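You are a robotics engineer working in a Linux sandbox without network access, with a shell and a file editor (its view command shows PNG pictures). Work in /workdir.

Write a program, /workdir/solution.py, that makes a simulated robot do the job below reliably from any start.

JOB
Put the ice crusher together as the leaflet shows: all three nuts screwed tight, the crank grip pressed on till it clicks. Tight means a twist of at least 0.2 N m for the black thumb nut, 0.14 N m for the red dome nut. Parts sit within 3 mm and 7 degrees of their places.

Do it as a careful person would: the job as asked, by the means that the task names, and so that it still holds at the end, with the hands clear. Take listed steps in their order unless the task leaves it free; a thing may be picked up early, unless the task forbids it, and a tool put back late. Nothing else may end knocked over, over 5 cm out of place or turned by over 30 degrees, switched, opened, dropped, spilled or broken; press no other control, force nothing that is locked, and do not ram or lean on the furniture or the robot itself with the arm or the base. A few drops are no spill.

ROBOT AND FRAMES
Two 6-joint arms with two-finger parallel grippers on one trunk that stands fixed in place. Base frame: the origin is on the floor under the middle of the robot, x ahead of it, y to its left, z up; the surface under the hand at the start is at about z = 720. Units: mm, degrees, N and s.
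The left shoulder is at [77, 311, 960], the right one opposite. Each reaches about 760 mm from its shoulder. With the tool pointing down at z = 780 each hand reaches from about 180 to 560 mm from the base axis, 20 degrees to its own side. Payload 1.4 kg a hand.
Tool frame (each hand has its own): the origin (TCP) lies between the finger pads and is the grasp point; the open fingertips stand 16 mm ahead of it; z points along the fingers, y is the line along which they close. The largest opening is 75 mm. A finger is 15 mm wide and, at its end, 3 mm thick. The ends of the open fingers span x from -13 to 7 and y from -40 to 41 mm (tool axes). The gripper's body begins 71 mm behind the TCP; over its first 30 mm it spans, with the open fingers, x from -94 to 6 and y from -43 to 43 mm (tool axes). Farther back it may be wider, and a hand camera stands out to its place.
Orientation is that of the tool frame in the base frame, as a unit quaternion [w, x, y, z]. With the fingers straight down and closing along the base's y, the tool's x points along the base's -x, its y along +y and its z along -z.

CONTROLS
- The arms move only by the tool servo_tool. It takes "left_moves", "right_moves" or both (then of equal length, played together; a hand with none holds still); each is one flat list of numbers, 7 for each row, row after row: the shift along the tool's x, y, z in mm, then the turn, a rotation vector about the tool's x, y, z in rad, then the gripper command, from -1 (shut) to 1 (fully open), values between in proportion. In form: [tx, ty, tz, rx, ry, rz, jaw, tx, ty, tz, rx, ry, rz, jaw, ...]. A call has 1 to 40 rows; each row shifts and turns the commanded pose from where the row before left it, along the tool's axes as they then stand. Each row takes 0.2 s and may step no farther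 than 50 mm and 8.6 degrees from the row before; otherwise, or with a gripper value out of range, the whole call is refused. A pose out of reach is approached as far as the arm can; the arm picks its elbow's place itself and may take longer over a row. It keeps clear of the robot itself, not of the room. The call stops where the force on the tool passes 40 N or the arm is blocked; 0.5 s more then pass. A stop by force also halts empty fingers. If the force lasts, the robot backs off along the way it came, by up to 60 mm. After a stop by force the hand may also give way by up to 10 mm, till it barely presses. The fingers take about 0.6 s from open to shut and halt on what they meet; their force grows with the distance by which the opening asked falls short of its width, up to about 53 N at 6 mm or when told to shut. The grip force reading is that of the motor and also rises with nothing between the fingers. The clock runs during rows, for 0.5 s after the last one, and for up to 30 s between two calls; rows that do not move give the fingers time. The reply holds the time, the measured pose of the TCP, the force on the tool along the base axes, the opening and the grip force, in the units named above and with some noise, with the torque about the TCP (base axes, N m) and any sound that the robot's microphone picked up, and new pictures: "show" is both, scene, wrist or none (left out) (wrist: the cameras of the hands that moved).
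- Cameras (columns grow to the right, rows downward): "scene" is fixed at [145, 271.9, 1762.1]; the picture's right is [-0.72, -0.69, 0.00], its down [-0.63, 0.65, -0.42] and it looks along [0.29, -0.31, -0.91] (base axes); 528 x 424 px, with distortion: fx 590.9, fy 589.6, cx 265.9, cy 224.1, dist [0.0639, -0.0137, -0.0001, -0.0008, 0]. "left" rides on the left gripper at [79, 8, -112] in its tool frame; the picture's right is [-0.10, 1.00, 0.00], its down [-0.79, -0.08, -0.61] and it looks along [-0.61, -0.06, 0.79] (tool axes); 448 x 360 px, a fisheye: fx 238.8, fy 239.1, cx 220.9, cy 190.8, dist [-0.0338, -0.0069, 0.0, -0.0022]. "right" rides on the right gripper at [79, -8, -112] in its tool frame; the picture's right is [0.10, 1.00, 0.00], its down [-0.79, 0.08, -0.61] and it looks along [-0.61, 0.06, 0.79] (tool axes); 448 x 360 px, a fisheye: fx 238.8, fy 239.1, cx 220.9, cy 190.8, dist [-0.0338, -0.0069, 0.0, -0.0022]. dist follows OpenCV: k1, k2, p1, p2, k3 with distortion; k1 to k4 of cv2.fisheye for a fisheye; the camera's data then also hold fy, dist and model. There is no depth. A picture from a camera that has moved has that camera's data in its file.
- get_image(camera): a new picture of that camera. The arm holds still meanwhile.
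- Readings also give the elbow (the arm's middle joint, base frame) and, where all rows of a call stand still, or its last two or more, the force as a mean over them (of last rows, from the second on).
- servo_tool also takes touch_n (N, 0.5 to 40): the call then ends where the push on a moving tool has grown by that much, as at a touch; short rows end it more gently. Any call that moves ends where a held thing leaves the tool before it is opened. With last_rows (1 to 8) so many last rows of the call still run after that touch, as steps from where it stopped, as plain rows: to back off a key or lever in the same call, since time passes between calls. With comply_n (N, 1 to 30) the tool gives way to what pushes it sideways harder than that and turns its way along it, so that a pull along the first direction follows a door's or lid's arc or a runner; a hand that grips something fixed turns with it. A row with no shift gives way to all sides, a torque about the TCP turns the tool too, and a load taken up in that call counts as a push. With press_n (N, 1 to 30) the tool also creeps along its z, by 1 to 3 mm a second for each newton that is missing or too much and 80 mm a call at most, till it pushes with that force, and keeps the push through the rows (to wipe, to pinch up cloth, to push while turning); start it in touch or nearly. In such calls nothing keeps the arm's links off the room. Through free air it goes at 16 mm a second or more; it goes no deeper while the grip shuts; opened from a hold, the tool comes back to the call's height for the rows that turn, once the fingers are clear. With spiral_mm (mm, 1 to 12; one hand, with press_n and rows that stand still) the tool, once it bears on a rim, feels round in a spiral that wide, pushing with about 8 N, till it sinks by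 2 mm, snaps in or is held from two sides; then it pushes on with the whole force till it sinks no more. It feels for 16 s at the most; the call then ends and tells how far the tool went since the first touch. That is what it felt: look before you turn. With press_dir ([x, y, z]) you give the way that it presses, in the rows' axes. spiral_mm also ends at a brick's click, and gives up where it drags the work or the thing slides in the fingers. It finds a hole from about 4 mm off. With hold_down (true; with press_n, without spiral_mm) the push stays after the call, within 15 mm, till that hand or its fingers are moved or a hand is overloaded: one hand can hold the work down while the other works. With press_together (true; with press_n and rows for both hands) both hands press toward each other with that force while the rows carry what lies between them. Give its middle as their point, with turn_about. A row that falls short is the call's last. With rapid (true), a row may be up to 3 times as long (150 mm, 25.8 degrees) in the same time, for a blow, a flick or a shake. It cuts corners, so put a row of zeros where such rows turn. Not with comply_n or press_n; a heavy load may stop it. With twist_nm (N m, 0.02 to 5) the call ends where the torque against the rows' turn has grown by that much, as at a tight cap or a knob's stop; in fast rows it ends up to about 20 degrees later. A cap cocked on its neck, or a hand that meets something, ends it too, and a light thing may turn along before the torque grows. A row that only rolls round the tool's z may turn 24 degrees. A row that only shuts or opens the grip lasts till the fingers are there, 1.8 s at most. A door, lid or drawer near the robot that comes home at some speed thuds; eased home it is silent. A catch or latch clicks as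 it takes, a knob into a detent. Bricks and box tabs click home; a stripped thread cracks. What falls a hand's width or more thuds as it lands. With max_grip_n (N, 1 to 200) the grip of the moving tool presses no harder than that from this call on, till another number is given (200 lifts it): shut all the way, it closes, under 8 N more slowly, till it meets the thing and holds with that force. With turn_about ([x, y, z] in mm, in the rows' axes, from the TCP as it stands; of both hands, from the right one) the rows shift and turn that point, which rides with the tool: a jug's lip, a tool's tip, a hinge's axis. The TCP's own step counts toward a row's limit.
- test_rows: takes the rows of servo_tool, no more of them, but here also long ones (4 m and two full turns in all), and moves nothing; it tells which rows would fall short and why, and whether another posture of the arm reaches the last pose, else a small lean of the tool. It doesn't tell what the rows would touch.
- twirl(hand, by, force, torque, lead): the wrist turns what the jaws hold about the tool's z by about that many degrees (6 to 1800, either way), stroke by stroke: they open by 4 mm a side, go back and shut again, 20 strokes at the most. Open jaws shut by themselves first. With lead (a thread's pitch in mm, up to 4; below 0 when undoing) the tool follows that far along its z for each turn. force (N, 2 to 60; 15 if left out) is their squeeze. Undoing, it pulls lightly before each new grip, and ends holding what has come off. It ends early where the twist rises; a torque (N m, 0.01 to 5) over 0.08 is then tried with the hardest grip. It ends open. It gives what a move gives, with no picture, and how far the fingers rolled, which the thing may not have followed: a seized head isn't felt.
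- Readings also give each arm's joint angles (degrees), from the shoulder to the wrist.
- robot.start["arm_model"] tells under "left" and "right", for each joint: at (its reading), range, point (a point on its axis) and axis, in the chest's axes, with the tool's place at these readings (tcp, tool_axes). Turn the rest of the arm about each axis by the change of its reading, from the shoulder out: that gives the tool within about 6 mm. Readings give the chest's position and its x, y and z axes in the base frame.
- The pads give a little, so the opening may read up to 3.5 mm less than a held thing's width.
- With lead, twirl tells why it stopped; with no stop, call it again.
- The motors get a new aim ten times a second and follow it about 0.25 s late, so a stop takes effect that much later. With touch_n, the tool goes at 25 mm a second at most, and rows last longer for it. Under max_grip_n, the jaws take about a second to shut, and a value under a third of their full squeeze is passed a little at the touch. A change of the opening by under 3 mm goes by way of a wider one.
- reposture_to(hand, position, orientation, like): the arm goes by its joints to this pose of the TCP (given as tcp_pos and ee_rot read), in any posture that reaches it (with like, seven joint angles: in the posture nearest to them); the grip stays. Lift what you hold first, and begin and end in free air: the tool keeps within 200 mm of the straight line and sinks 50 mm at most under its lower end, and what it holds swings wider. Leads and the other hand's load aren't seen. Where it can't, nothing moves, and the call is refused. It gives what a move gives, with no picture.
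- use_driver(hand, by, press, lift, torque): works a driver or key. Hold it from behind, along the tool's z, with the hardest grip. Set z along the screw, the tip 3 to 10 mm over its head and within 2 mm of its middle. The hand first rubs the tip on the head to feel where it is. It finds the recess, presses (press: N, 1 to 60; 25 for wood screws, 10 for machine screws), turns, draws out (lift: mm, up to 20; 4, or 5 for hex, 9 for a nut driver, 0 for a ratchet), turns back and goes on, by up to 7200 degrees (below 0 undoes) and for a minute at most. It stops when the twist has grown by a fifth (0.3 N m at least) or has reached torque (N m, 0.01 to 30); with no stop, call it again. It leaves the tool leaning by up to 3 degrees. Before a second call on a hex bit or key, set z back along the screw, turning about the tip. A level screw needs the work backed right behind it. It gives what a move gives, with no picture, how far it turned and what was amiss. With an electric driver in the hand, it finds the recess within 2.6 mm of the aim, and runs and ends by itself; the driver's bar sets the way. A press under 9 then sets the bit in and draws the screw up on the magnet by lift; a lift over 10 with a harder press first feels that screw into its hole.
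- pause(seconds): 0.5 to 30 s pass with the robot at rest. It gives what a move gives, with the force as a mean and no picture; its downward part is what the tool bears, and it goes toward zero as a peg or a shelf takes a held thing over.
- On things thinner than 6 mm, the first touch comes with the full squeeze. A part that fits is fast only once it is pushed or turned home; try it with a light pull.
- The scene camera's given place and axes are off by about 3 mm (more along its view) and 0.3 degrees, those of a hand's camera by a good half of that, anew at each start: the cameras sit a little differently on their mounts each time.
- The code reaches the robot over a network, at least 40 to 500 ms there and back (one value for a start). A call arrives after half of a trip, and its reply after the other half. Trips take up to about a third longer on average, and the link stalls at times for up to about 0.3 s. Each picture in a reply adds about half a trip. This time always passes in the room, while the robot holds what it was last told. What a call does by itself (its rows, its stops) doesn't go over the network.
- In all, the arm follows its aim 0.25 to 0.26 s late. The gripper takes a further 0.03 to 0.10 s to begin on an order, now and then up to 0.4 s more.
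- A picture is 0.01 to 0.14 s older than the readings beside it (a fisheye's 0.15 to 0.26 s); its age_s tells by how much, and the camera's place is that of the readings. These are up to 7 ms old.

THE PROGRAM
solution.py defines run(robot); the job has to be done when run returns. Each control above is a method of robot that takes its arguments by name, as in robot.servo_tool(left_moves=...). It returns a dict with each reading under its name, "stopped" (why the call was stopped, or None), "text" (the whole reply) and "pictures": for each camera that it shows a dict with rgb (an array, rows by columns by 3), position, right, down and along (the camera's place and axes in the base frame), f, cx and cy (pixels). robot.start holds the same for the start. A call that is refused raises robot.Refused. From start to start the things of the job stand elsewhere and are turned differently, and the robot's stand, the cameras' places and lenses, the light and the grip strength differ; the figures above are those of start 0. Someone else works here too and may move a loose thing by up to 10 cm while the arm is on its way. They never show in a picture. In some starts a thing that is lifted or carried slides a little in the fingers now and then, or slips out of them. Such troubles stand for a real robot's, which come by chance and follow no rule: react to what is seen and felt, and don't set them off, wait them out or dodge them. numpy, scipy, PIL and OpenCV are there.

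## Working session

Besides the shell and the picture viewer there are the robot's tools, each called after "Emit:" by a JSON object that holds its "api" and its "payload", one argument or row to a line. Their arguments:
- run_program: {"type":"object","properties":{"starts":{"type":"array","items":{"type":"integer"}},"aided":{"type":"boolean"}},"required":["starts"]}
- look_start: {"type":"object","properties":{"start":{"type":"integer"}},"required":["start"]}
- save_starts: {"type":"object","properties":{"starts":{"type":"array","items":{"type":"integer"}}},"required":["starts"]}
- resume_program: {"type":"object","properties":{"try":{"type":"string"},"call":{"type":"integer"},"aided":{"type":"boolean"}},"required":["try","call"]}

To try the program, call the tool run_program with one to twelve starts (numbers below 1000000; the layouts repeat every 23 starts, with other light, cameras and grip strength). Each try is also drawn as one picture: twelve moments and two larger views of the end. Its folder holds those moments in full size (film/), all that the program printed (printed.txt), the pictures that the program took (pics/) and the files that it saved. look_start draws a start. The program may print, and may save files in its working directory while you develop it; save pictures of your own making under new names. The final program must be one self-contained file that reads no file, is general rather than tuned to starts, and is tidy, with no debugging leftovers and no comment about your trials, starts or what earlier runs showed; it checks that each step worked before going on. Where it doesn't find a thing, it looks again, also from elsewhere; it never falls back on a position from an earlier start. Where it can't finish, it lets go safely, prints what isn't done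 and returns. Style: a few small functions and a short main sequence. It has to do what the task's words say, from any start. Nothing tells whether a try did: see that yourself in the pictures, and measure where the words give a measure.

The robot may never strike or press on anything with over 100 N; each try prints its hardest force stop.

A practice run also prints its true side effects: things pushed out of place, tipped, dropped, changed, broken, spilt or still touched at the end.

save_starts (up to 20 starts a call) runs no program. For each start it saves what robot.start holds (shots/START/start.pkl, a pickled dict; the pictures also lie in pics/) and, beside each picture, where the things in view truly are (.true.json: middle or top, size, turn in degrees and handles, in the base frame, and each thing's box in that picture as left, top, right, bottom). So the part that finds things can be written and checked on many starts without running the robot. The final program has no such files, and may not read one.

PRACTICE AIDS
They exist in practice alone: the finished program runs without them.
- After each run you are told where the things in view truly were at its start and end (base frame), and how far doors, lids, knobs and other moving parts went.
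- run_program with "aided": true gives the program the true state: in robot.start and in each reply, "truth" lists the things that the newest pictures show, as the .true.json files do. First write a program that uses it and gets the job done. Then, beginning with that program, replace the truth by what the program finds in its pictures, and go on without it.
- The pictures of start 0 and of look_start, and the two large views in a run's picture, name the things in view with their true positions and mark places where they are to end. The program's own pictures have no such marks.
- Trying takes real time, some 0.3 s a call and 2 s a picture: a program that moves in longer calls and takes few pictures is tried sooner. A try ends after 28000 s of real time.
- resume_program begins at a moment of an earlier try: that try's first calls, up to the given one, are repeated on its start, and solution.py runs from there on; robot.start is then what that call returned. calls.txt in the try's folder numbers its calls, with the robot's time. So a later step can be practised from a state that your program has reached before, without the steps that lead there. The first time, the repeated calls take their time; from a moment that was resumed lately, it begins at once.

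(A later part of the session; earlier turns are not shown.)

View /workdir/tmp/m.png

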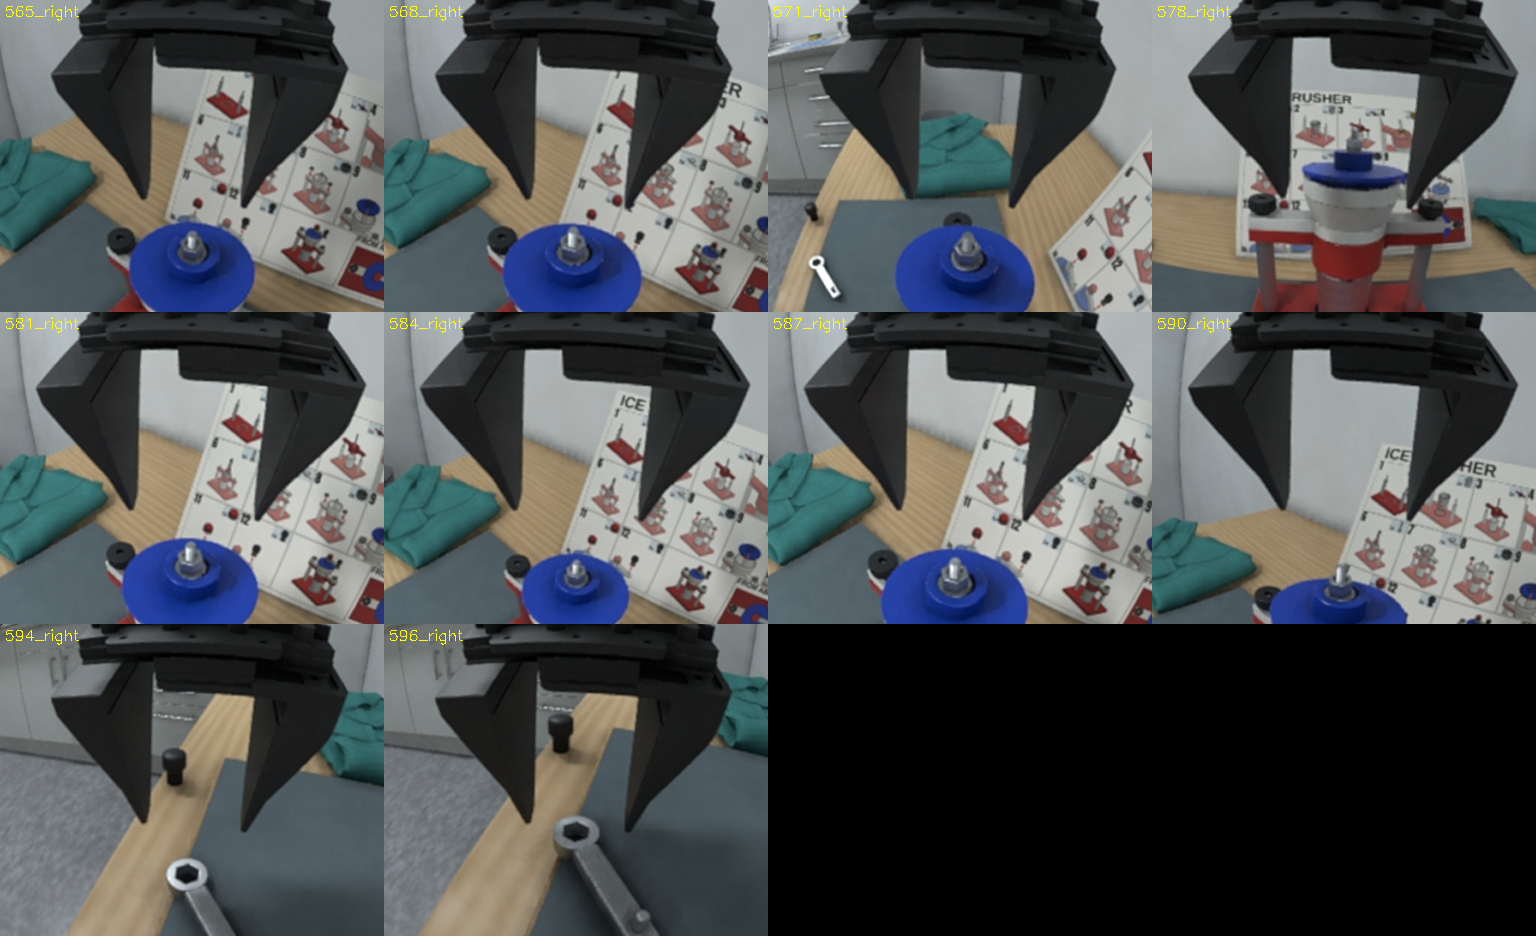

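```bash
cd /workdir; ls; ls src dev; wc -l src/*; cat src/80_find*
```

```text
dev
pics
runs
shots
solution.py
src
start0
tmp
dev:
__pycache__
base0.py
boxfit.py
build.py
crk.py
crk2.py
crk3.py
diag.py
ed.py
exp.py
exp2.py
harness.py
inhand.py
inhand2.py
inhand3.py
kin0.py
last.sh
lint.py
load.py
models0.py
mont.py
ovl.py
ovm.py
plan.py
plan_crank.py
plan_fall.py
plan_lying.py
pm.py
probe_head.py
seg.sh
slides.py
sum.sh
t_arc.py
t_arm.py
t_arm2.py
t_board.py
t_c2.py
t_c3.py
t_c4.py
t_c5.py
t_chest.py
t_chest2.py
t_col.py
t_crank.py
t_det.py
t_det2.py
t_det3.py
t_det4.py
t_det5.py
t_det6.py
t_det7.py
t_drift.py
t_drop.py
t_finger.py
t_finger2.py
t_flank.py
t_geom.py
t_hand.py
t_hand2.py
t_hex.py
t_hex2.py
t_hex3.py
t_hex4.py
t_l.py
t_mount.py
t_near.py
t_route.py
t_sag.py
t_show.py
t_steel.py
t_stiff.py
t_surv.py
t_track.py
t_trunk.py
t_trunk2.py
t_trunk3.py
t_trunk4.py
t_v.py
t_v2.py
t_world.py
tl.py
top.py
tr.py
tru.py
tune.py
viz.py

src:
00_head.py
10_solids.py
20_parts.py
30_vision.py
40_arm.py
50_bench.py
60_plan.py
70_hands.py
80_find.py
90_main.py
    88 src/00_head.py
   156 src/10_solids.py
    91 src/20_parts.py
   216 src/30_vision.py
   246 src/40_arm.py
   171 src/50_bench.py
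   354 src/60_plan.py
   493 src/70_hands.py
   205 src/80_find.py
   143 src/90_main.py
  2163 total
# ---------------------------------------------------------------- finding things

LAYERS = np.array([3, 7, 11, 15, 20, 26, 32, 38, 48, 58, 68, 82, 96, 112])
PLAIN = .25                             # the least support for a thing that is newly found
STRIKING = .54                          # the same for a fallen crank, which many things resemble
FALLEN = 5                              # by so many edge points a fallen pose must beat an upright one
FALLS = {'nut': (90, 180), 'dome': (90, 180), 'cup': (90, 180), 'bush': (90,), 'ring': (90,), 'rotor': (90,), 'grip': (90,),
         'housing': (108,), 'crank': (-90, 90, 180)}
EASIEST_FIRST = ('stand', 'housing', 'lid', 'hopper', 'bush', 'dome', 'grip', 'nut', 'ring', 'cup', 'crank', 'rotor')
Find = collections.namedtuple('Find', 'support T edges score')


def attitudes(body, tilt):
    """The poses in which a body may lie with its axis tilted so far and its middle over the origin."""
    lying = spin(0, tilt) @ shift(*-body.middle)
    lying = raised(lying, -moved(lying, body.skin)[:, 2].min())
    winged = body.name in WINGED
    yaws = range(0, 360 if body.name == 'crank' or tilt % 180 else 180 if winged else 1, (12 if winged else 20) if tilt else 6)
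    return [spin(2, yaw) @ lying for yaw in yaws]


class Lattice:
    """Points over the table, and how well some views agree on a material at them, apart from the known parts."""

    def __init__(self, bench, views, half=(470, 240), step=4):
        self.views, self.frame, self.step, self.maps = views, bench.board.T, step, {}
        self.floor = moved(self.frame, np.mgrid[-half[0]:half[0]:step, -half[1]:half[1]:step, :1][..., 0].transpose(1, 2, 0))
        self.floor[..., 2] = bench.ground(self.floor.reshape(-1, 3)).reshape(self.floor.shape[:2])
        self.shown = [np.float32(view.usable & ~view.covered(bench.known, 1)) for view in views]
        self.table = (self.agreement('wood', 0) > .4).sum(0) > 15 if bench.board.info is not None else True

    def agreement(self, look, layer):
        if (look, layer) not in self.maps:
            total, count = np.log(.1), 1
            for view, shown in zip(self.views, self.shown):
                pixels = view.project(self.floor + LAYERS[layer] * UP)
                weight = 2 * lookup(shown, pixels)
                total, count = total + weight * lookup(view.materials[look], pixels), count + weight
            self.maps[look, layer] = np.exp(total / count)
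        return self.maps[look, layer]

    def match(self, skins, turn):
        """For each place: how much better a body, so turned, agrees with the views than the space around it does."""
        skins = [(look, moved(turn, skin)) for look, skin in skins]
        reach, score = int(max(abs(skin[:, :2]).max() for _, skin in skins) / self.step) + 5, 0
        shapes = {look: np.zeros((len(LAYERS), 2 * reach + 1, 2 * reach + 1), bool) for look, _ in skins}
        for look, skin in skins:
            i, j = (skin[:, :2] / self.step + reach).round().astype(int).T
            shapes[look][abs(skin[:, 2:] - LAYERS).argmin(1), i, j] = True
        solid = np.any(list(shapes.values()), axis=0)
        halo = ndimage.maximum_filter(solid, (1, 7, 7)) & ~ndimage.maximum_filter(solid, 3)
        for look, shape in shapes.items():
            for k in np.flatnonzero(shape.any((1, 2))):
                kernel = shape[k] - halo[k] * min(shape[k].sum() / halo[k].sum().clip(1), 1.)
                score = score + cv2.filter2D(self.agreement(look, k), -1, kernel, borderType=cv2.BORDER_REPLICATE)
        return score / solid.sum()

    def candidates(self, body, tilt, count):
        """The likeliest poses of a body whose axis is tilted so far, each with its score."""
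        skins = [(s.look, s.skin(self.step * .7)) for s in body.solids if s.look in TINTS]
        turns = attitudes(body, tilt)
        scores = np.array([self.match(skins, turn) for turn in turns])
        best = scores.max(0) * (np.maximum.accumulate(np.atleast_1d(self.table)))
        peaks = sorted(np.argwhere(best == ndimage.maximum_filter(best, 9)), key=lambda cell: -best[tuple(cell)])
        return [(best[i, j], pose(self.floor[i, j], self.frame[:3, :3]) @ turns[scores[:, i, j].argmax()])
                for i, j in peaks[:count]]


def leanings(bench, part, T):
    """The ways in which a part at about this pose may rest: flat, or leaning on the board's edge."""
    skin = moved(T, part.skin)
    out = moved(inv(bench.board.T), skin.mean(0))[:2] / [299, 149]
    axis = bench.board.T[:3, :3] @ np.cross(UP, np.r_[np.sign(out) * (abs(out) == abs(out).max()), 0])
    for lean in (0, 12, 24) if np.ptp(bench.ground(skin)) and part.name != 'stand' else (0,):
        leant = from_twist(np.r_[skin.mean(0), lean * axis]) @ shift(*-skin.mean(0)) @ T
        points = moved(leant, part.skin)
        yield raised(leant, (bench.ground(points) - points[:, 2]).max())


def verify(bench, views, part, T, score):
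    """Fits a part to the nearest views from a first guess."""
    middle = moved(T, part.middle)
    views = [view for view in views if view.holds(view.project(middle[None]))[0]]
    views = sorted(views, key=lambda view: np.linalg.norm(view.camera.T[:3, 3] - middle))[:4]
    own = adjoint(inv(T) @ shift(*middle))
    part.put(T, None, np.linalg.inv(own @ np.diag([4, 4, 1, 3, 3, 6]) ** 2 @ own.T))
    for view in views:
        view.bodies = [bench.board, *bench.known]
    fit(views, [part], [part], (5, 3, 2))
    return Find(support(views, part), part.local, (evidence(views, part) - .25).sum(), score)


def detect(bench, views, part):
    """Looks for a part all over some views; tells whether it is found."""
    before = part.T
    part.put(before)
    lattice, tilts = Lattice(bench, views), (0, *FALLS.get(part.name, ()))
    guesses = [guess for tilt in tilts for guess in lattice.candidates(part, tilt, 3 if tilt else 7)]
    least = .35 * max(score for score, _ in guesses)
    finds = [verify(bench, views, part, trial, score)
             for score, T in guesses if score >= least for trial in leanings(bench, part, T)]
    taken = cKDTree(Room(bench, part).points)
    finds = [find for find in finds if np.mean(taken.query(moved(find.T, part.skin))[0] < 4) < .2
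             and (part.name != 'crank' or tilt_of(find.T) < 45 or find.support > STRIKING)]
    best = max(finds, key=lambda find: find.support + find.score / 2, default=None)
    if best is None or best.support < PLAIN:
        part.put(before)
        return False
    rivals = [find for find in finds if np.linalg.norm(moved(find.T - best.T, part.middle)) < 12]
    middle = moved(best.T, part.middle)
    if part.radius < 25 and any(45 < tilt_of(find.T) < 135 and find.support > .7 * best.support for find in rivals):
        floor = shift(*middle[:2], bench.ground(middle[None])[0])
        rivals += [verify(bench, views, part, floor @ T, 0) for T in attitudes(part, 90)]
    bench.lay(part, max(rivals, key=lambda find: find.edges - FALLEN * (tilt_of(find.T) > 45)).T)
    return True


def overview(bench):
    """Views from high up, which need nothing to be known."""
    views = []
    for arm in bench.arms:
        for turn, reach in ((15, 270), (-35, 340)):
            bench.visit(arm, arm.model.shoulder @ spin(2, turn * arm.sign) @ shift(reach, 0, 15) @ aimed(0, 0))
            view = bench.shoot(arm)
            sweep([view], arm.camera, arm.fingers)
            fit([view], [arm.camera], arm.fingers, (6, 4, 2))
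            views.append(view.freeze(arm, bench.chest))
    return views


def find_board(bench, views):
    """Finds the board, and by it the true poses from which the views were taken."""
    bench.board.put(shift(430, 0, TABLE) @ spin(2, -90))
    T = Lattice(bench, views, (750, 380), 8).candidates(bench.board, 0, 1)[0][1]
    T = pose((*T[:2, 3], TABLE), T[:3, :3]) @ spin(2, 180 * (T[:2, 1] @ T[:2, 3] < 0))
    free, results = [bench.board] + [view.camera.parent for view in views], []
    for guess in (0, -30, 30):
        bench.board.put(T @ shift(guess), None, firmness(40, 40, .05, .05, .05, 8))
        for view, hand in zip(views, free[1:]):
            view.bodies, hand.local = [bench.board], hand.belief
        for reaches in ((12, 8, 5), (8, 5, 3, 2)):
            for view, hand in zip(views, free[1:]):
                sweep([view], hand)
            fit(views, free, None, reaches)
        offs = [(to_twist(inv(hand.belief) @ hand.local), hand.info) for hand in free[1:]]
        doubt = sum(off @ info @ off for off, info in offs) / 250
        results.append((support(views, bench.board) - doubt, [body.local for body in free]))
    found, poses = max(results, key=lambda result: result[0])
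    for body, local in zip(free, poses):
        body.local = local
    if found < .2:
        raise Setback('the board is nowhere to be seen')


def look_over(bench, points, skip=0, distances=(230, 270)):
    """Views onto some points of the table."""
    views, plans = [], []
    for point in points:
        with contextlib.suppress(Setback):
            plans.append(choose_view(bench, point, bench.arms, skip, distances))
    for arm, T in sorted(plans, key=lambda plan: plan[0].sign):
        with contextlib.suppress(Setback):
            bench.visit(arm, T)
            views.append(bench.look(arm).freeze(arm, bench.chest))
    return views


def all_over(bench):
    return moved(bench.board.T, np.array(list(itertools.product((-230, 0, 230), (-100, 100), [0]))))


def make_sure(bench, views, part):
    """Which way up a nut or a fallen part lies shows only from close by; tells whether it is still found."""
    if part.name != 'nut' and tilt_of(part.T) < 45:
        return True
    return detect(bench, views + look_over(bench, [moved(part.T, part.middle)], 0, (45, 80, 130, 200)), part)


def search(bench, part):
    """Finds a part that is not where it was: nearby at first, then all over the table."""
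    near, views = np.r_[part.T[:2, 3], BOARD + 70 * (part.name == 'stand')], []
    part.put(part.T)
    for attempt in range(4):
        around = near + np.array([(0, 0, 0), (-50, 80, 0), (-50, -80, 0)])
        views += look_over(bench, all_over(bench) if attempt % 2 else around, attempt // 2)
        if views and detect(bench, views, part) and make_sure(bench, views, part):
            return
    raise Setback(f'the {part.name} is nowhere to be seen')


def survey(bench):
    """Finds the board and the stand from high up, and then all the parts from nearer."""
    views = overview(bench)
    find_board(bench, views)
    for part in bench.parts:
        part.put(bench.board.T)
    detect(bench, views, bench.part('stand'))
    views += look_over(bench, all_over(bench))
    parts = sorted(bench.parts, key=lambda part: EASIEST_FIRST.index(part.name))
    for part in parts:
        detect(bench, views, part)
    for part in parts:
        if part not in bench.known or not make_sure(bench, views, part):
            with contextlib.suppress(Setback):
                search(bench, part)
```

```bash
cd /workdir; cat src/90_main*; cat src/20_parts*
```

```text
# ---------------------------------------------------------------- the job

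def drag(bench, stand, berth):
    """Pulls the stand over the board by one of its posts."""
    arm, pinch, goal = choose_pull(bench, stand, berth)
    grasp(bench, arm, stand, pinch, 25)
    held, hinge = inv(stand.T) @ arm.hand.T, adjoint(shift(*-POST))
    arm.haul([T @ held for T in glide(stand.T, goal, 2)])
    stand.put(trailed(stand.T, moved(arm.hand.T @ inv(held), POST)), None, hinge.T @ firmness(4, 4, .05, .05, .05, 7) @ hinge)
    let_go(arm, 30)
    glance(bench, arm, stand)


def draw_near(bench, stand):
    """Brings a stand that is too far off within reach, after clearing its way."""
    if not handy(bench, stand.T, 548):
        berth, blocking = choose_berth(bench, stand)
        clear_away(bench, blocking, [moved(T, stand.solids[0].skin(15)) for T in glide(stand.T, berth, 20)])
        for _ in range(12):
            if max(np.linalg.norm(moved(facing(berth, stand.T) - stand.T, s * POST)) for s in SIDES) > 22:
                drag(bench, stand, berth)


def prepare(bench):
    """Gets the stand ready, and fetches the parts out from behind it."""
    draw_near(bench, bench.part('stand'))
    for part in barred(bench):
        for _ in range(3):
            if not grasps(bench, part) and choose_rake(bench, part):
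                rake(bench, part)
        if choose_detour(bench, part, ()):
            relocate(bench, part)


def mount(bench, part, seat):
    """Takes a part to its seat and sets it on."""
    turns = (0, 180) if part.name in ('housing', 'hopper', 'crank') else TURNS
    if part.name == 'crank' and part.parent is None:
        read_hexagon(bench, seat)
    if part.name == 'grip':
        read_crank(bench)
    arm, goal = fetch(bench, part, [pose(seat.T[:3, 3], bench.part('stand').T[:3, :3]) @ spin(2, a) for a in turns])
    seat.local = seat.local @ spin(2, heading((inv(seat.T) @ goal)[:2, 0]))
    fitting, arm.clicked = Fitting(bench, arm, seat), False
    fitting.approach()
    {'crank': engage, 'grip': press}.get(part.name, insert)(fitting)
    fitting.release(KINDS[part.name].release if part.name in TIGHT else 0)


def back_off(bench, arm):
    """Draws a hand up out of whatever it was doing; it keeps only what it really holds."""
    if arm.load and not holds(arm, arm.load):
        arm.load.put(arm.load.T)
        arm.load = None
    if arm.load:
        near = np.hypot(*(arm.load.T - bench.part('stand').T)[:2, 3]) < 100
        top = max(moved(part.T, part.skin)[:, 2].max() for part in bench.known if not bench.holder(part))
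        arm.go(raised(arm.hand.T, max((top if near else BOARD) + 15 - arm.load.T[2, 3], 5)), 8)
    elif Room(bench).gap(hand_hulls(arm, arm.width), arm.hand.T, 25) < 25:
        arm.open_to(min(75, arm.width + 14))
        arm.go(withdrawn(arm.hand.T, 50))
    arm.anchor()


def recheck(bench, stand):
    """Looks at the stand, and searches for it if it has gone."""
    if stand in bench.known:
        with contextlib.suppress(Setback):
            arm, T = choose_view(bench, moved(stand.T, stand.middle), bench.arms, 0, (170, 240))
            bench.visit(arm, T)
            return glance(bench, arm, stand, PLAIN)
    search(bench, stand)


def recover(bench, part, seat, afresh):
    """Frees the hands after a setback, and finds out where the stand and the part now are."""
    for arm in bench.arms:
        bench.mishaps.append((arm.side, arm.q))
        back_off(bench, arm)
        if arm.load:
            put_aside(bench, arm)
    recheck(bench, bench.part('stand'))
    if not seated(part) and afresh:
        part.put(part.T)
    elif not seated(part) and np.hypot(*(part.T - seat.T)[:2, 3]) < 25:
        thread = KINDS[part.name].release / 2 * (part.name in TIGHT)
        with contextlib.suppress(Setback):
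            check_seat(bench, None, part, seat, thread, thread + 2.2)
    for loose in dict.fromkeys([bench.handled, part]):
        if loose in bench.parts[1:] and loose.parent is None:
            search(bench, loose)


def seated(part):
    return part.parent is not None and part.info is not LEANING


def install(bench, name, x):
    """Carries out one step of the leaflet, with fresh tries after setbacks."""
    seat = Body('seat', local=shift(x, 0, KINDS[name].seat), parent=bench.part(KINDS[name].base))
    part = min((part for part in bench.parts if part.name == name and part.parent is None),
               key=lambda part: np.linalg.norm(part.T - seat.T))
    bench.mishaps, bench.kept_free = [], []
    for attempt in range(9):
        try:
            if attempt or part not in bench.known:
                recover(bench, part, seat, afresh=attempt % 4 == 3)
            if name == 'cup':
                prepare(bench)
            if not seated(part):
                mount(bench, part, seat)
            if name in TIGHT:
                Screwing(bench, part, seat).run()
            if name == 'grip':
                align(bench, part, seat)
            return
        except (Setback, ValueError, bench.robot.Refused) as trouble:
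            print(f'Setback: {trouble}.')
    raise Setback(f'the {name} could not be fitted')


def stand_clear(bench):
    """Lays down what a hand still holds and takes both hands away."""
    for arm in bench.arms:
        with contextlib.suppress(Setback, bench.robot.Refused):
            back_off(bench, arm)
            if arm.load:
                put_aside(bench, arm)
        with contextlib.suppress(Setback, bench.robot.Refused):
            bench.park(arm)


def run(robot):
    bench, steps = Bench(robot), list(STEPS)
    try:
        survey(bench)
        while steps:
            install(bench, *steps[0])
            steps.pop(0)
        print('The ice crusher is put together.')
    except (Setback, ValueError, robot.Refused) as trouble:
        print(f'Stopped: {trouble}. Not done: {", ".join(name for name, _ in steps)}.')
    stand_clear(bench)
# ---------------------------------------------------------------- the parts, each with its foot at the origin

TABLE, BOARD = 720, 729                 # heights
STUD, PIN = 78.2, 62.4                  # from the shaft to a stud and to the crank's pin
SIDES = (-1, 1)


def hole(radius, top, at=(0, 0)):
    return tube('hole', 0, radius, top - 1, top + .05, at)


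def bore(radius, top=1):
    """A hole that shows from below too."""
    return tube('hole', 0, radius, -.05, top + .05)


def wings(look, low, high):
    return [solid for s in SIDES for solid in (box(look, (32 * s, 91.3 * s), (-12, 12), (low, high)),
                                               hole(3.3, high, (s * STUD, 0)))]


def post(x):
    return [tube('steel', 0, 9, 13, 111.7, (x, 0)), tube('steel', 0, 2.8, 111.7, 133, (x, 0)),
            tube('thread', 0, 2.8, 133, 146.5, (x, 0))]


SHAPES = {
    'board': [box('mat', (-298, 298), (-147.5, 147.5), (0, 9))],
    'stand': [box('red', (-99.3, 99.3), (-59.3, 59.3), (0, 14.5)), tube('black', 27, 29.5, 14.5, 21.6),
              *post(-STUD), *post(STUD)],
    'cup': [Lathe('steel', [(0, 0), (25, 0), (28.9, 68.3), (25.7, 68.3), (22, 3), (0, 3)]), hole(22, 3)],
    'housing': [tube('red', 29.8, 34.1, 0, 33.8), tube('red', 0, 10, 0, 6), box('red', (-31, 31), (-4, 4), (0, 5.5)),
                tube('steel', 0, 4, 6, 116), tube('thread', 0, 3, 116, 125.5), *wings('red', 22, 33.8)],
    'bush': [tube('brass', 0, 10, 0, 11.7), bore(4, 11.7)],
    'ring': [tube('steel', 23.3, 29.4, 0, 39)],
    'rotor': [Lathe('dull', [(0, 0), (16, 0), (16, 20), (9.5, 27), (9.6, 86), (0, 86)]), tube('steel', 0, 9.6, 86, 87.5),
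              tube('steel', 0, 7.3, 87.5, 97.7), bore(4.1, 97.7)],
    'hopper': [Lathe('white', [(30.3, 0), (34, 0), (34, 11.2), (42.7, 35.4), (42.7, 49.5), (39, 49.5), (39, 35.4),
                               (30.3, 11.2), (30.3, 0)]), *wings('white', 0, 11.2)],
    'lid': [Lathe('blue', [(0, 0), (38, 0), (38, 4.7), (44, 4.7), (44, 8.6), (16.8, 8.6), (16.8, 23.7), (0, 23.7)]),
            hole(10.3, 23.7)],
    'crank': [tube('steel', 0, 12.4, 0, 9.8), prism('hole', 6, 13.2, (8.8, 9.85), phase=30),
              box('steel', (10, 70.8), (-6.5, 6.5), (0, 9)), tube('steel', 0, 2.6, 9, 21, (PIN, 0))],
    'nut': [tube('black', 0, 7.4, 0, 4), tube('black', 0, 12.5, 4, 14.6), bore(3.1, 14.6)],
    'dome': [Lathe('red', [(0, 0), (12.2, 0), (12.2, 14.8), (8.1, 18.3), (0, 20)]), bore(3.1)],
    'grip': [Lathe('black', [(0, 0), (7.4, 0), (7.4, 11), (11.1, 19.3), (11.1, 31), (6, 33.3), (0, 33.8)])],
}

# weight; the pinch's width, its distance from the axis and heights for the fingertips; the part beneath and the seat's
# height on it; heights over that seat at which the part first touches, clears all and is let go; and the share of its
# edges that must show when it is seated.
Kind = collections.namedtuple('Kind', 'weight width aside tips base seat entry clear release shows')
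KINDS = {
    'stand': Kind(0, 18, 0, (45, 70), None, 0, 0, 0, 0, 0),
    'cup': Kind(1.3, 57, 0, (48,), 'stand', 16, 5.6, 8, 0, .33),
    'housing': Kind(2.9, 8, 0, (62, 78), 'stand', 90, 34.5, 35, 0, .24),
    'bush': Kind(.3, 20, 0, (1.5,), 'housing', 6, 120, 120, 52, .15),
    'ring': Kind(2.7, 59, 0, (26,), 'housing', 3.5, 30.5, 122, 12, .25),
    'rotor': Kind(2.6, 19, 0, (42, 58), 'housing', 18, 108, 108, 0, .17),
    'hopper': Kind(.8, 4, 41, (38,), 'stand', 124, 22.5, 92, 0, .42),
    'nut': Kind(.2, 25, 0, (2.5,), 'stand', 135.5, 11.3, 12, 6, .28),
    'lid': Kind(.5, 33.5, 0, (11,), 'rotor', 60, 22.8, 48, 0, .27),
    'crank': Kind(.6, 22.5, 0, (1,), 'rotor', 88, 9.7, 20, 0, .24),
    'dome': Kind(.2, 24.4, 0, (2.5,), 'housing', 116.5, 9.3, 10, 6.3, .22),
    'grip': Kind(.1, 22, 0, (16,), 'crank', 10.5, 11.3, 12, 0, .3),
}

WINGED = ('board', 'stand', 'housing', 'hopper', 'crank')           # the others are round

# The leaflet's order, with each seat's place along the part beneath.
STEPS = (('cup', 0), ('housing', 0), ('bush', 0), ('ring', 0), ('rotor', 0), ('hopper', 0), ('nut', -STUD), ('nut', STUD),
         ('lid', 0), ('crank', 0), ('dome', 0), ('grip', PIN))


def finger(s):
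    """The three convex pieces of a finger whose pad lies at y = 0."""
    tip = [(6.8, 0, 13.7), (6.8, 2.3, 13.7), (.4, 0, 15.8), (.4, 2.3, 15.8), (-8, 0, 12)]
    waist = [(-28.7, .4, -14), (-28.7, 2.4, -14), (6.8, 0, -12.8), (6.8, 7.2, -12.8)]
    knee = [(-44, 1.8, -31), (-44, 6, -31), (-44, 1.8, -70), (-44, 24.3, -70), (-44, 20, -51.6)]
    front = [(8.7, 21, -51.6), (8.7, 24.3, -70), (8.7, 2, -70)]
    heel = [(-94, 2, -57), (-94, 2, -70), (-94, 20, -70), (-94, 20, -60)]
    return [Hull('hand', np.array(c) * [1, s, 1]) for c in (tip + waist, waist + knee + front, knee + heel)]


def hand_body(s):
    """Palm, motors and camera of the left (1) or right (-1) hand."""
    camera = [(x, 8 * s + y, z) for y in (-12, 12) for x, z in ((70, -119), (88, -105), (102, -123), (84, -138))]
    return [box('hand', (-96, 8), (-46, 46), (-86, -63)), prism('hand', 8, 64, (-170, -86), (-44, 0)),
            box('hand', (-14, 85), (8 * s - 5, 8 * s + 5), (-138, -124)), Hull('hand', camera)]
```

```bash
cd /workdir; cat src/70_hands*
```

```text
# ---------------------------------------------------------------- taking parts and laying them down

SURE = .16                              # the least support for a thing that is really there


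def glance(bench, arm, part, least=SURE):
    """Measures a part's pose afresh; a poor view leaves it as it was."""
    view = bench.look(arm, part)
    found = support([view], part)
    if found < least:
        raise Setback(f'the {part.name} is not where it should be')
    if found < SURE:
        part.local = part.belief
    elif part.parent is None:
        bench.lay(part, part.T, view.camera.T[:3, 3])


def holds(arm, part):
    width = span(part, inv(part.T) @ arm.hand.T)
    return max(width - 6, .3) < arm.width < width + 4


def grasp(bench, arm, part, pinch, lift):
    """Comes down from so high and pinches a part."""
    bench.handled, arm.pinch, least = part, pinch, SURE / (1 + len(bench.mishaps) / 2)
    arm.set_jaw(Chooser(bench, part).opening(arm, part, pinch)[1])
    bench.visit(arm, withdrawn(part.T @ pinch, lift))
    glance(bench, arm, part, least)
    arm.go(withdrawn(part.T @ pinch, 14), within=2.5)
    glance(bench, arm, part, least * .4)
    arm.go(part.T @ pinch, 6, within=2)
    arm.open_to(0)
    if not holds(arm, part):
        raise Setback(f'the fingers missed the {part.name}')


def take(bench, arm, part, pinch):
    """Pinches a part and lifts it."""
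    lift = HOVER if part.parent is None else KINDS[part.name].clear + 20
    grasp(bench, arm, part, pinch, lift)
    miss, flat = to_twist(inv(arm.hand.T) @ part.T @ pinch), part.name == 'crank' and pinch[0, 3] < PIN / 2
    for axis in [np.cross([0, 1, 0], pinch[2, :3]), pinch[2, :3]][:1 + flat]:       # the pads centre it and square it up
        miss[1], miss[3:] = 0, miss[3:] - axis * (axis @ miss[3:])
    part.put(from_twist(miss) @ inv(pinch), arm.hand, firmness(1.5, 1.5, 1.5, .6, .6, .7 if flat else 3))
    arm.load, below = part, arm.hand.T
    lifted = arm.go(withdrawn(below, lift)) and holds(arm, part)
    if not lifted or support([bench.look(arm, part)], part) < SURE * .7:
        if holds(arm, part):
            arm.go(below, 6, free=False)
        part.put(part.T)
        let_go(arm, lift)
        raise Setback(f'the {part.name} did not come up')


def let_go(arm, up):
    """Opens the fingers and draws them away."""
    arm.open_to(arm.width + 16)
    arm.load = None
    arm.go(withdrawn(arm.hand.T, up))


def set_down(bench, arm, T):
    """Lays the held part down where it touches the table with the hand at T."""
    part = arm.load
    bench.travel(arm, raised(T, 30))
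    bench.look(arm, part)
    skin = moved(T @ part.local, part.skin)
    T = raised(T, (bench.ground(skin) - skin[:, 2]).max())
    arm.go(raised(T, 6), within=3)
    arm.go(T, 3, free=False)
    bench.lay(part, settled(part, part.T))
    let_go(arm, HOVER)
    part.info = firmness(5, 5, 1, 1, 1, 8)
    glance(bench, arm, part)


def put_aside(bench, arm):
    """Sets the held part down, as upright as may be, where there is room."""
    part, rests = arm.load, Rests(bench, arm.load)
    for tilt, spot in itertools.product((0, 90, 180), rests.spots):
        cost, T = min(rests.ways(arm, inv(part.local), spot, tilt), key=lambda way: way[0], default=(np.inf, None))
        if cost < 8:
            return set_down(bench, arm, T)
    raise Setback(f'there is no room to lay the {part.name} down')


def rake(bench, part):
    """Pushes a part with the shut fingers: nearer if it is beyond reach, over if it stands on its edge."""
    plan, bench.handled = choose_rake(bench, part), part
    if not plan:
        raise Setback(f'no hand can take the {part.name}')
    arm, T, stroke = plan
    bench.park(arm)
    arm.set_jaw(0)
    bench.visit(arm, shift(*summit(part) + 22 * UP) @ T)
    glance(bench, arm, part)
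    arm.go(shift(*summit(part) + 10 * UP) @ T, 6, within=2)
    arm.go(shift(*summit(part)) @ T, 3, free=False)
    arm.go(shift(*summit(part) + stroke) @ T, 3, free=False)
    arm.go(raised(arm.hand.T, 35))
    part.put(shift(*stroke) @ part.T)
    search(bench, part)


def relocate(bench, part, goals=()):
    """Brings a part to a handier place, and nearer to upright if it has fallen."""
    plan = None if on_its_edge(part) else choose_detour(bench, part, goals)
    if not plan:
        return rake(bench, part)
    fallen = tilt_of(part.T) > 45
    take(bench, plan[0], part, plan[1])
    set_down(bench, plan[0], plan[2])
    if fallen:
        search(bench, part)


def clear_away(bench, parts, zones):
    """Lays some parts down outside some zones, each given by its points."""
    bench.kept_free = zones
    for part in parts:
        relocate(bench, part)
    bench.kept_free = []


def fetch(bench, part, goals):
    """Gets a part into a hand, by way of the table if it must be turned or passed over; gives the hand and the goal."""
    for _ in range(5):
        plan = choose(bench, part, goals)
        if plan:
            take(bench, plan[0], part, plan[1])
            return plan[0], plan[2]
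        other = None if on_its_edge(part) or grasps(bench, part) else hindrance(bench, part)
        if other:
            clear_away(bench, [other], [part.T[:3, 3] + tube('hole', 0, 170, 0, 1).skin(20)])
        else:
            relocate(bench, part, goals)
    raise Setback(f'no hand can take the {part.name} to its place')


# ---------------------------------------------------------------- fitting parts

PUSH, CANT = 2.2, 4
LANDINGS = ((3, 0), (5.5, 0), (3, 1.5), (3, -1.5), (0, 0), (5.5, 2.5), (5.5, -2.5), (8, 0))      # how far short and aside
MOUTHS = {'housing': [(-STUD, 0, 22), (STUD, 0, 22)], 'hopper': [(-STUD, 0, 0), (STUD, 0, 0)]}
LEAD_INS = {'lid': 10.2, 'crank': 9.8}                  # these first pass over a thinner tip that is so long


class Fitting:
    """A held part on its way to its seat."""

    def __init__(self, bench, arm, seat):
        self.bench, self.arm, self.part, self.seat = bench, arm, arm.load, seat
        self.kind, self.mouths = KINDS[self.part.name], np.array(MOUTHS.get(self.part.name, [(0, 0, 0)]), float)
        self.entry, self.rim = self.kind.entry + LEAD_INS.get(self.part.name, 0), -np.inf

    def over(self, rise):
        """The hand's pose with the part so far over its seat."""
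        return raised(self.seat.T, rise) @ inv(self.part.local)

    def holes(self):
        return moved(self.part.T, self.mouths)

    def misses(self):
        """From the part's holes to where they belong."""
        return moved(self.seat.T, self.mouths) - self.holes()

    def rise(self):
        return -self.misses()[:, 2].min()

    def astray(self):
        return np.hypot(*self.misses()[:, :2].T).max()

    def depth(self):
        """How far the part has surely sunk: by the pictures, or by the readings since it bore on the rim."""
        return max(self.entry - self.rise() - 2, self.rim - forward(self.arm.q)[2, 3])

    def look(self):
        view = watch(self.bench, self.arm, self.seat, self.part)
        if not holds(self.arm, self.part) or support([view], self.part) < SURE * .7:
            raise Setback(f'the {self.part.name} has slipped')

    def approach(self):
        self.bench.travel(self.arm, self.over(self.kind.clear + 22))
        self.look()
        if self.kind.clear > self.entry + 14:
            self.arm.go(self.over(self.kind.clear + 10), 8, within=2)

    def hover(self):
        self.arm.go(self.over(self.entry + 6), 8, within=2)
        self.arm.anchor()
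        self.look()

    def land(self, offset):
        """Sets the part down on the rim, with its holes so far from their places."""
        for _ in range(5):
            drift = self.arm.slopes(self.holes()) @ self.arm.shoulder_step(self.entry - self.rise())
            by = self.misses() + offset - drift
            if np.hypot(*by[:, :2].T).max() > .7:
                self.arm.nudge(self.holes(), by)
        self.arm.lean(self.rise() - self.entry, PUSH)
        if abs(self.rise() - self.entry) < 3.5:
            self.rim = max(self.rim, forward(self.arm.q)[2, 3])

    def sunk(self):
        """Whether the part has gone on; if it seems so, it must also go deeper."""
        if self.depth() > 1.2:
            self.arm.lean(min(self.rise() - self.kind.release, 5), PUSH + 1)
        near = 5 if self.part.radius < 20 else 7
        return self.astray() < near and self.depth() > min(.55 * (self.entry - self.kind.release), 4)

    def scan(self, short, aside, pace=3, sway=2.3):
        """A picture tells little about distance: so the part lands short, and is rubbed onward till it drops."""
        arm, step = self.arm, np.zeros(6)
        way = unit(unit((self.part.T - arm.camera.T)[:3, 3] * [1, 1, 0]) + spin(2, arm.q[0])[:3, 0])
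        self.land(aside * np.cross(UP, way) - short * way)
        step[[1, 3, 4]] = np.linalg.solve(arm.slopes(self.holes()).mean(0)[:, [1, 3, 4]], pace * way)
        aim = arm.pushing(PUSH) + [0, 0, 0, np.sign(step[3]) * arm.friction[3] / 2, 0, 0]
        for k in range(8):
            if self.sunk():
                return True
            if k == 7 or self.astray() > 10 or self.misses().mean(0) @ way < -max(short, 3.5):
                break
            arm.rub(aim + k * step, aim + (k + 1) * step, (-1) ** k * np.array([0, sway, len(self.mouths) - 1]))
        arm.hoist(self.entry + 4 - self.rise())
        return False

    def enter(self, play=0):
        """Sets the part on whatever it meets next, with which it has so much play."""
        for short, aside in LANDINGS:
            self.hover()
            if self.scan(short - play, aside):
                return
        raise Setback(f'the {self.part.name} does not go on')

    def lead_in(self):
        if self.entry > self.kind.entry:
            self.enter(3)
            self.entry, self.rim = self.kind.entry, -np.inf

    def swing(self, local):
        """Turns the seat, and the part with it about its own foot."""
        rise, self.seat.local, self.rim = self.rise(), local, -np.inf
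        poses = glide(self.part.T, raised(self.seat.T, rise), 4)
        self.arm.follow([self.arm.model.joints_for(T @ inv(self.part.local)) for T in poses], free=False)

    def lower(self):
        """Slides the part straight down from where it has gone on."""
        arm, part = self.arm, self.part
        part.put(inv(arm.hand.T) @ shift(*self.misses().mean(0)[:2]) @ part.T, arm.hand, part.info)
        for _ in range(4):
            arm.go(self.over(self.kind.release - 2), 5, free=False)
            if self.rise() < self.kind.release + 2.5:
                break
            arm.rub(*[arm.pushing(PUSH + 1)] * 2, (2, 2.3, 0))

    def release(self, rise=0):
        """Lets go, and checks that the part then sits so far over its seat."""
        self.part.put(raised(self.seat.local, rise), self.seat.parent, SEATED)
        let_go(self.arm, max(50, self.kind.clear - self.kind.release + 15))
        check_seat(self.bench, self.arm, self.part, self.seat, rise)


def swivelled(turn):
    """The crank's pose on the rotor; it droops a little."""
    return shift(z=KINDS['crank'].seat) @ spin(2, turn) @ spin(1, 2.3)


def watch(bench, arm, seat, part):
    """Measures the assembly under a seat, and the part that belongs there."""
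    stand = bench.part('stand')
    view = bench.look(arm, *seat.parent.chain(), part)
    if support([view], *[b for b in bench.parts if stand in b.chain()]) < SURE:
        raise Setback('the stand is not where it should be')
    stand.belief = stand.local
    if seat.parent.info is SWIVELS:
        seat.parent.belief = swivelled(heading(seat.parent.local[:2, 0]))
    return view


def find_hanging(bench, views, part, seat):
    """Notes where a part hangs that has not reached its seat, or that it is lost; a big one may lie well askew."""
    heights, finds = np.arange(0, KINDS[part.name].entry + 3, 6), []
    for k in range(len(heights) + 44 * (part.radius > 40)):
        start = raised(seat.local, heights[k % len(heights)]) if k < 32 else max(finds, key=lambda find: find[0])[1]
        stray = bench.random.normal(0, (6, 6, 0, 7, 7, 20)) * (k >= len(heights))
        part.put(start @ from_twist(stray), seat.parent, firmness(3, 3, 3, 5, 5, 6))
        sweep(views, part, [part])
        fit(views, [part], [part], (6, 3, 2))
        finds.append((support(views, part), part.local))
    found, local = max(finds, key=lambda find: find[0])
    if found < max(.8 * KINDS[part.name].shows, 1.4 * SURE):
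        return part.put(seat.T)
    part.put(local, seat.parent, LEANING)
    if part.name == 'crank':
        seat.local = shift(*seat.local[:3, 3]) @ spin(2, heading(local[:2, 0]))


def check_seat(bench, arm, part, seat, rise=0, slack=2.2):
    """Makes sure that a part sits so far over its seat."""
    crank, views = part.name == 'crank', []
    for attempt in range(arm is None, 3):
        if attempt:
            arm, T = choose_view(bench, moved(seat.T, part.middle * 1.6 * UP), [arm] if arm else bench.arms, attempt - 1)
            bench.visit(arm, T)
        part.put(raised(seat.local, rise) @ spin(1, 4 * crank), seat.parent, firmness(.7, .7, 3, 2, 2, 3 + 4 * crank))
        view = watch(bench, arm, seat, part)
        off = to_twist(inv(part.belief) @ part.local)
        if support([view], part) > KINDS[part.name].shows and abs(off[2]) < slack + 2.3 * crank and np.hypot(*off[3:5]) < 5:
            return part.put(turned(part.belief, off[5]), seat.parent, SWIVELS if crank else SEATED)
        views.append(view.freeze(arm, bench.chest))
    find_hanging(bench, views[-2:], part, seat)
    raise Setback(f'the {part.name} does not sit right')


def insert(fitting):
    fitting.lead_in()
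    fitting.enter()
    fitting.lower()
    if fitting.part.name in MOUTHS and fitting.rise() > 5:
        raise Setback(f'the {fitting.part.name} has missed the studs')


def hexagon_fit(view, centre):
    """For each heading from 0 to 59 degrees: how well the near rim of the rotor's hexagon shows with a flat that way."""
    angles = heading(view.camera.T[:3, 3] - centre) + np.arange(-75, 76, 5)
    radii = 6 / np.cos(wrap(angles - np.arange(60)[:, None], 60) * DEG)
    rim = centre + np.stack([radii * np.cos(angles * DEG), radii * np.sin(angles * DEG), 0 * radii], -1)
    down = unit((view.project(rim - UP) - view.project(rim)).mean((0, 1)))
    slips = np.mgrid[-1.5:1.6:.5, -1:1.1:.5].reshape(2, -1).T @ [down, down[::-1] * [1, -1]]
    pixels, light = view.project(rim) + slips[:, None, None], np.log(view.rgb.mean(2) + 10)
    return (lookup(light, pixels - .7 * down) - lookup(light, pixels + .7 * down)).mean(2).max(0)


def read_hexagon(bench, seat):
    """Finds out from two sides how the rotor is turned."""
    rotor, fits = seat.parent, 0
    for skip in range(2):
        arm, T = choose_view(bench, moved(rotor.T, 98 * UP), bench.arms, skip, (35, 55, 80))
        bench.visit(arm, T)
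        fits = fits + hexagon_fit(watch(bench, arm, seat, bench.part('lid')), moved(rotor.T, 98 * UP))
    rotor.put(rotor.belief @ spin(2, fits.argmax() - heading(rotor.T[:2, 0])), rotor.parent, SEATED)


def engage(fitting):
    """Sets the crank on the rotor's hexagon, with its near side hanging a little to catch, and turns it along the stand."""
    arm, seat, crank, chooser = fitting.arm, fitting.seat, fitting.part, Chooser(fitting.bench, fitting.part)
    straight, goal, cant = seat.local, seat.T, from_twist(np.r_[0, 0, 0, -CANT * crank.local[1, :3]])
    for trial, aside in ((0, 0), (0, 1.5), (6, -1.5), (-6, 0), (0, -1.5), (11, 0), (-11, 1.5)):
        turn = chooser.meshing(arm, crank, goal, arm.pinch, trial)[1]
        fitting.swing(straight @ spin(2, turn) @ cant)
        fitting.lead_in()
        fitting.hover()
        if fitting.scan(6.5, aside, 2.1, 3):
            for local in straight @ spin(2, turn), straight:
                fitting.swing(local)
                fitting.lower()
            return arm.rub(*[arm.pushing(PUSH + 1)] * 2, (1, 1.2, 0))
    raise Setback('the crank does not go on')


def press(fitting):
    """Pushes the grip down till it has clicked."""
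    arm = fitting.arm
    fitting.enter(2.5)
    fitting.lower()
    for force in range(6, 22, 3):
        if not arm.clicked and fitting.rise() > -5:
            arm.bear(force)
    arm.bear(0)
    if not arm.clicked:
        raise Setback('the grip does not click')


def read_crank(bench):
    """The crank swivels at a touch: finds out where it points, and gives its angle to the stand."""
    crank = bench.part('crank')
    hub, riders = Body('seat', local=swivelled(0), parent=crank.parent), [b for b in bench.parts if crank in b.chain()]
    for skip in range(5):
        arm, T = choose_view(bench, hub.T[:3, 3] + 15 * UP, bench.arms, skip, (90, 130))
        bench.visit(arm, T)
        view, finds = watch(bench, arm, hub, crank), []
        for turn in range(0, 360, 8):
            crank.put(swivelled(turn), crank.parent, firmness(.3, .3, .3, .3, 1.5, 6))
            fit([view], [crank], riders, (4, 2))
            finds.append(((evidence([view], *riders) - .25).sum(), heading(crank.local[:2, 0])))
        edges, turn = max(finds)
        crank.put(swivelled(turn), crank.parent, SWIVELS)
        if edges > 7 + max(other for other, at in finds if abs(wrap(at - turn)) > 12):
            return wrap(heading(crank.T[:2, 0]) - heading(bench.part('stand').T[:2, 0]), 180)
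    raise Setback('the crank does not show')


def align(bench, grip, seat):
    """Turns the crank by its grip till it lies along the stand."""
    crank = seat.parent
    for slack in (2.5, 2.5, 3, 3.5, 4, 4.5):
        askew = read_crank(bench)
        if abs(askew) < slack:
            return
        arc = [turned(crank.T, -a) @ grip.local for a in np.linspace(0, np.clip(askew, -40, 40), 14)]
        plan = choose(bench, grip, arc[-1:])
        if not plan:
            break
        arm, pinch, _ = plan
        grasp(bench, arm, grip, pinch, HOVER)
        arm.follow([arm.model.joints_for(T @ pinch) for T in arc[1:]], free=False)
        arm.go(arc[-1] @ pinch, 3, within=1.5, free=False)
        crank.put(swivelled(heading((inv(crank.parent.T) @ arc[-1] @ inv(grip.local))[:2, 0])), crank.parent, SWIVELS)
        let_go(arm, 50)
        check_seat(bench, arm, grip, seat)
    raise Setback('the crank does not lie along the stand')


# ---------------------------------------------------------------- screwing

TIGHT = {'nut': .34, 'dome': .24}       # N m beyond the joints' friction, with a margin


class Screwing:
    """A hand that turns a nut down its thread, stroke by stroke."""

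    def __init__(self, bench, nut, seat):
        self.bench, self.nut, self.seat, self.idle = bench, nut, seat, [.08]
        plan = choose_strokes(bench, nut, shift(*seat.T[:3, 3]))
        if not plan:
            raise Setback(f'no hand can turn the {nut.name}')
        self.arm, self.pinch, self.first, self.last = plan
        self.opening = KINDS[nut.name].width + 12

    def hold(self, angle, rise=0):
        return shift(*self.seat.T[:2, 3], self.nut.T[2, 3] + rise) @ spin(2, angle) @ self.pinch

    def swing(self, start, end, rise, **options):
        angles = np.linspace(start, end, int(abs(end - start) / 7.5) + 2)[1:]
        return self.arm.follow([self.arm.model.joints_for(self.hold(a, rise)) for a in angles], **options)

    def measure(self):
        self.nut.put(shift(*self.seat.local[:2, 3], self.nut.local[2, 3]), self.seat.parent, firmness(.5, .5, 1.5, 1, 1, 3))
        if support([watch(self.bench, self.arm, self.seat, self.nut)], self.nut) < SURE * .7:
            self.nut.put(self.nut.T)
            raise Setback(f'the {self.nut.name} has come off')
        self.nut.local[2, 3] = np.clip(self.nut.local[2, 3], self.seat.local[2, 3], self.seat.local[2, 3] + 8)

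    def reach(self):
        self.arm.set_jaw(self.opening)
        self.bench.visit(self.arm, self.hold(self.first, 30))
        self.measure()

    def grip(self, force):
        self.arm.go(self.hold(self.first, 1.5), 6, within=2)
        self.arm.open_to(0, force)

    def go_back(self):
        """Lets go and swings to where a stroke begins."""
        self.arm.open_to(self.opening)
        turn = heading((self.arm.hand.T @ inv(self.pinch))[:2, 0])
        middle = (self.first + self.last) / 2
        self.swing(middle + wrap(turn - middle), self.first, 2)
        self.arm.anchor()

    def stroke(self):
        """A light stroke; tells whether the nut ran free all the way."""
        self.grip(15)
        free = self.swing(self.first, self.last, 0, free=False, twist_nm=.12)
        self.idle += [self.arm.twist] * free
        return free

    def wring(self):
        """A slow and firm stroke; tells whether the nut got tight."""
        self.grip(40)
        wanted = TIGHT[self.nut.name] + np.clip(np.median(self.idle), 0, .2)
        for angle in np.arange(self.first - 4, max(self.last, self.first - 90), -4):
            self.arm.follow([self.arm.model.joints_for(self.hold(angle, 1))], free=False)
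            if self.arm.twist > wanted:
                self.arm.send([self.arm.q])
                return True
        return False

    def run(self):
        self.reach()
        for count in range(1, int(4500 / (self.first - self.last))):
            free = self.stroke()
            self.go_back()
            if not free:
                if self.wring():
                    let_go(self.arm, 50)
                    return check_seat(self.bench, self.arm, self.nut, self.seat)
                self.go_back()
            if count % 3 == 0 or not free:
                self.measure()
        raise Setback(f'the {self.nut.name} does not get tight')
```

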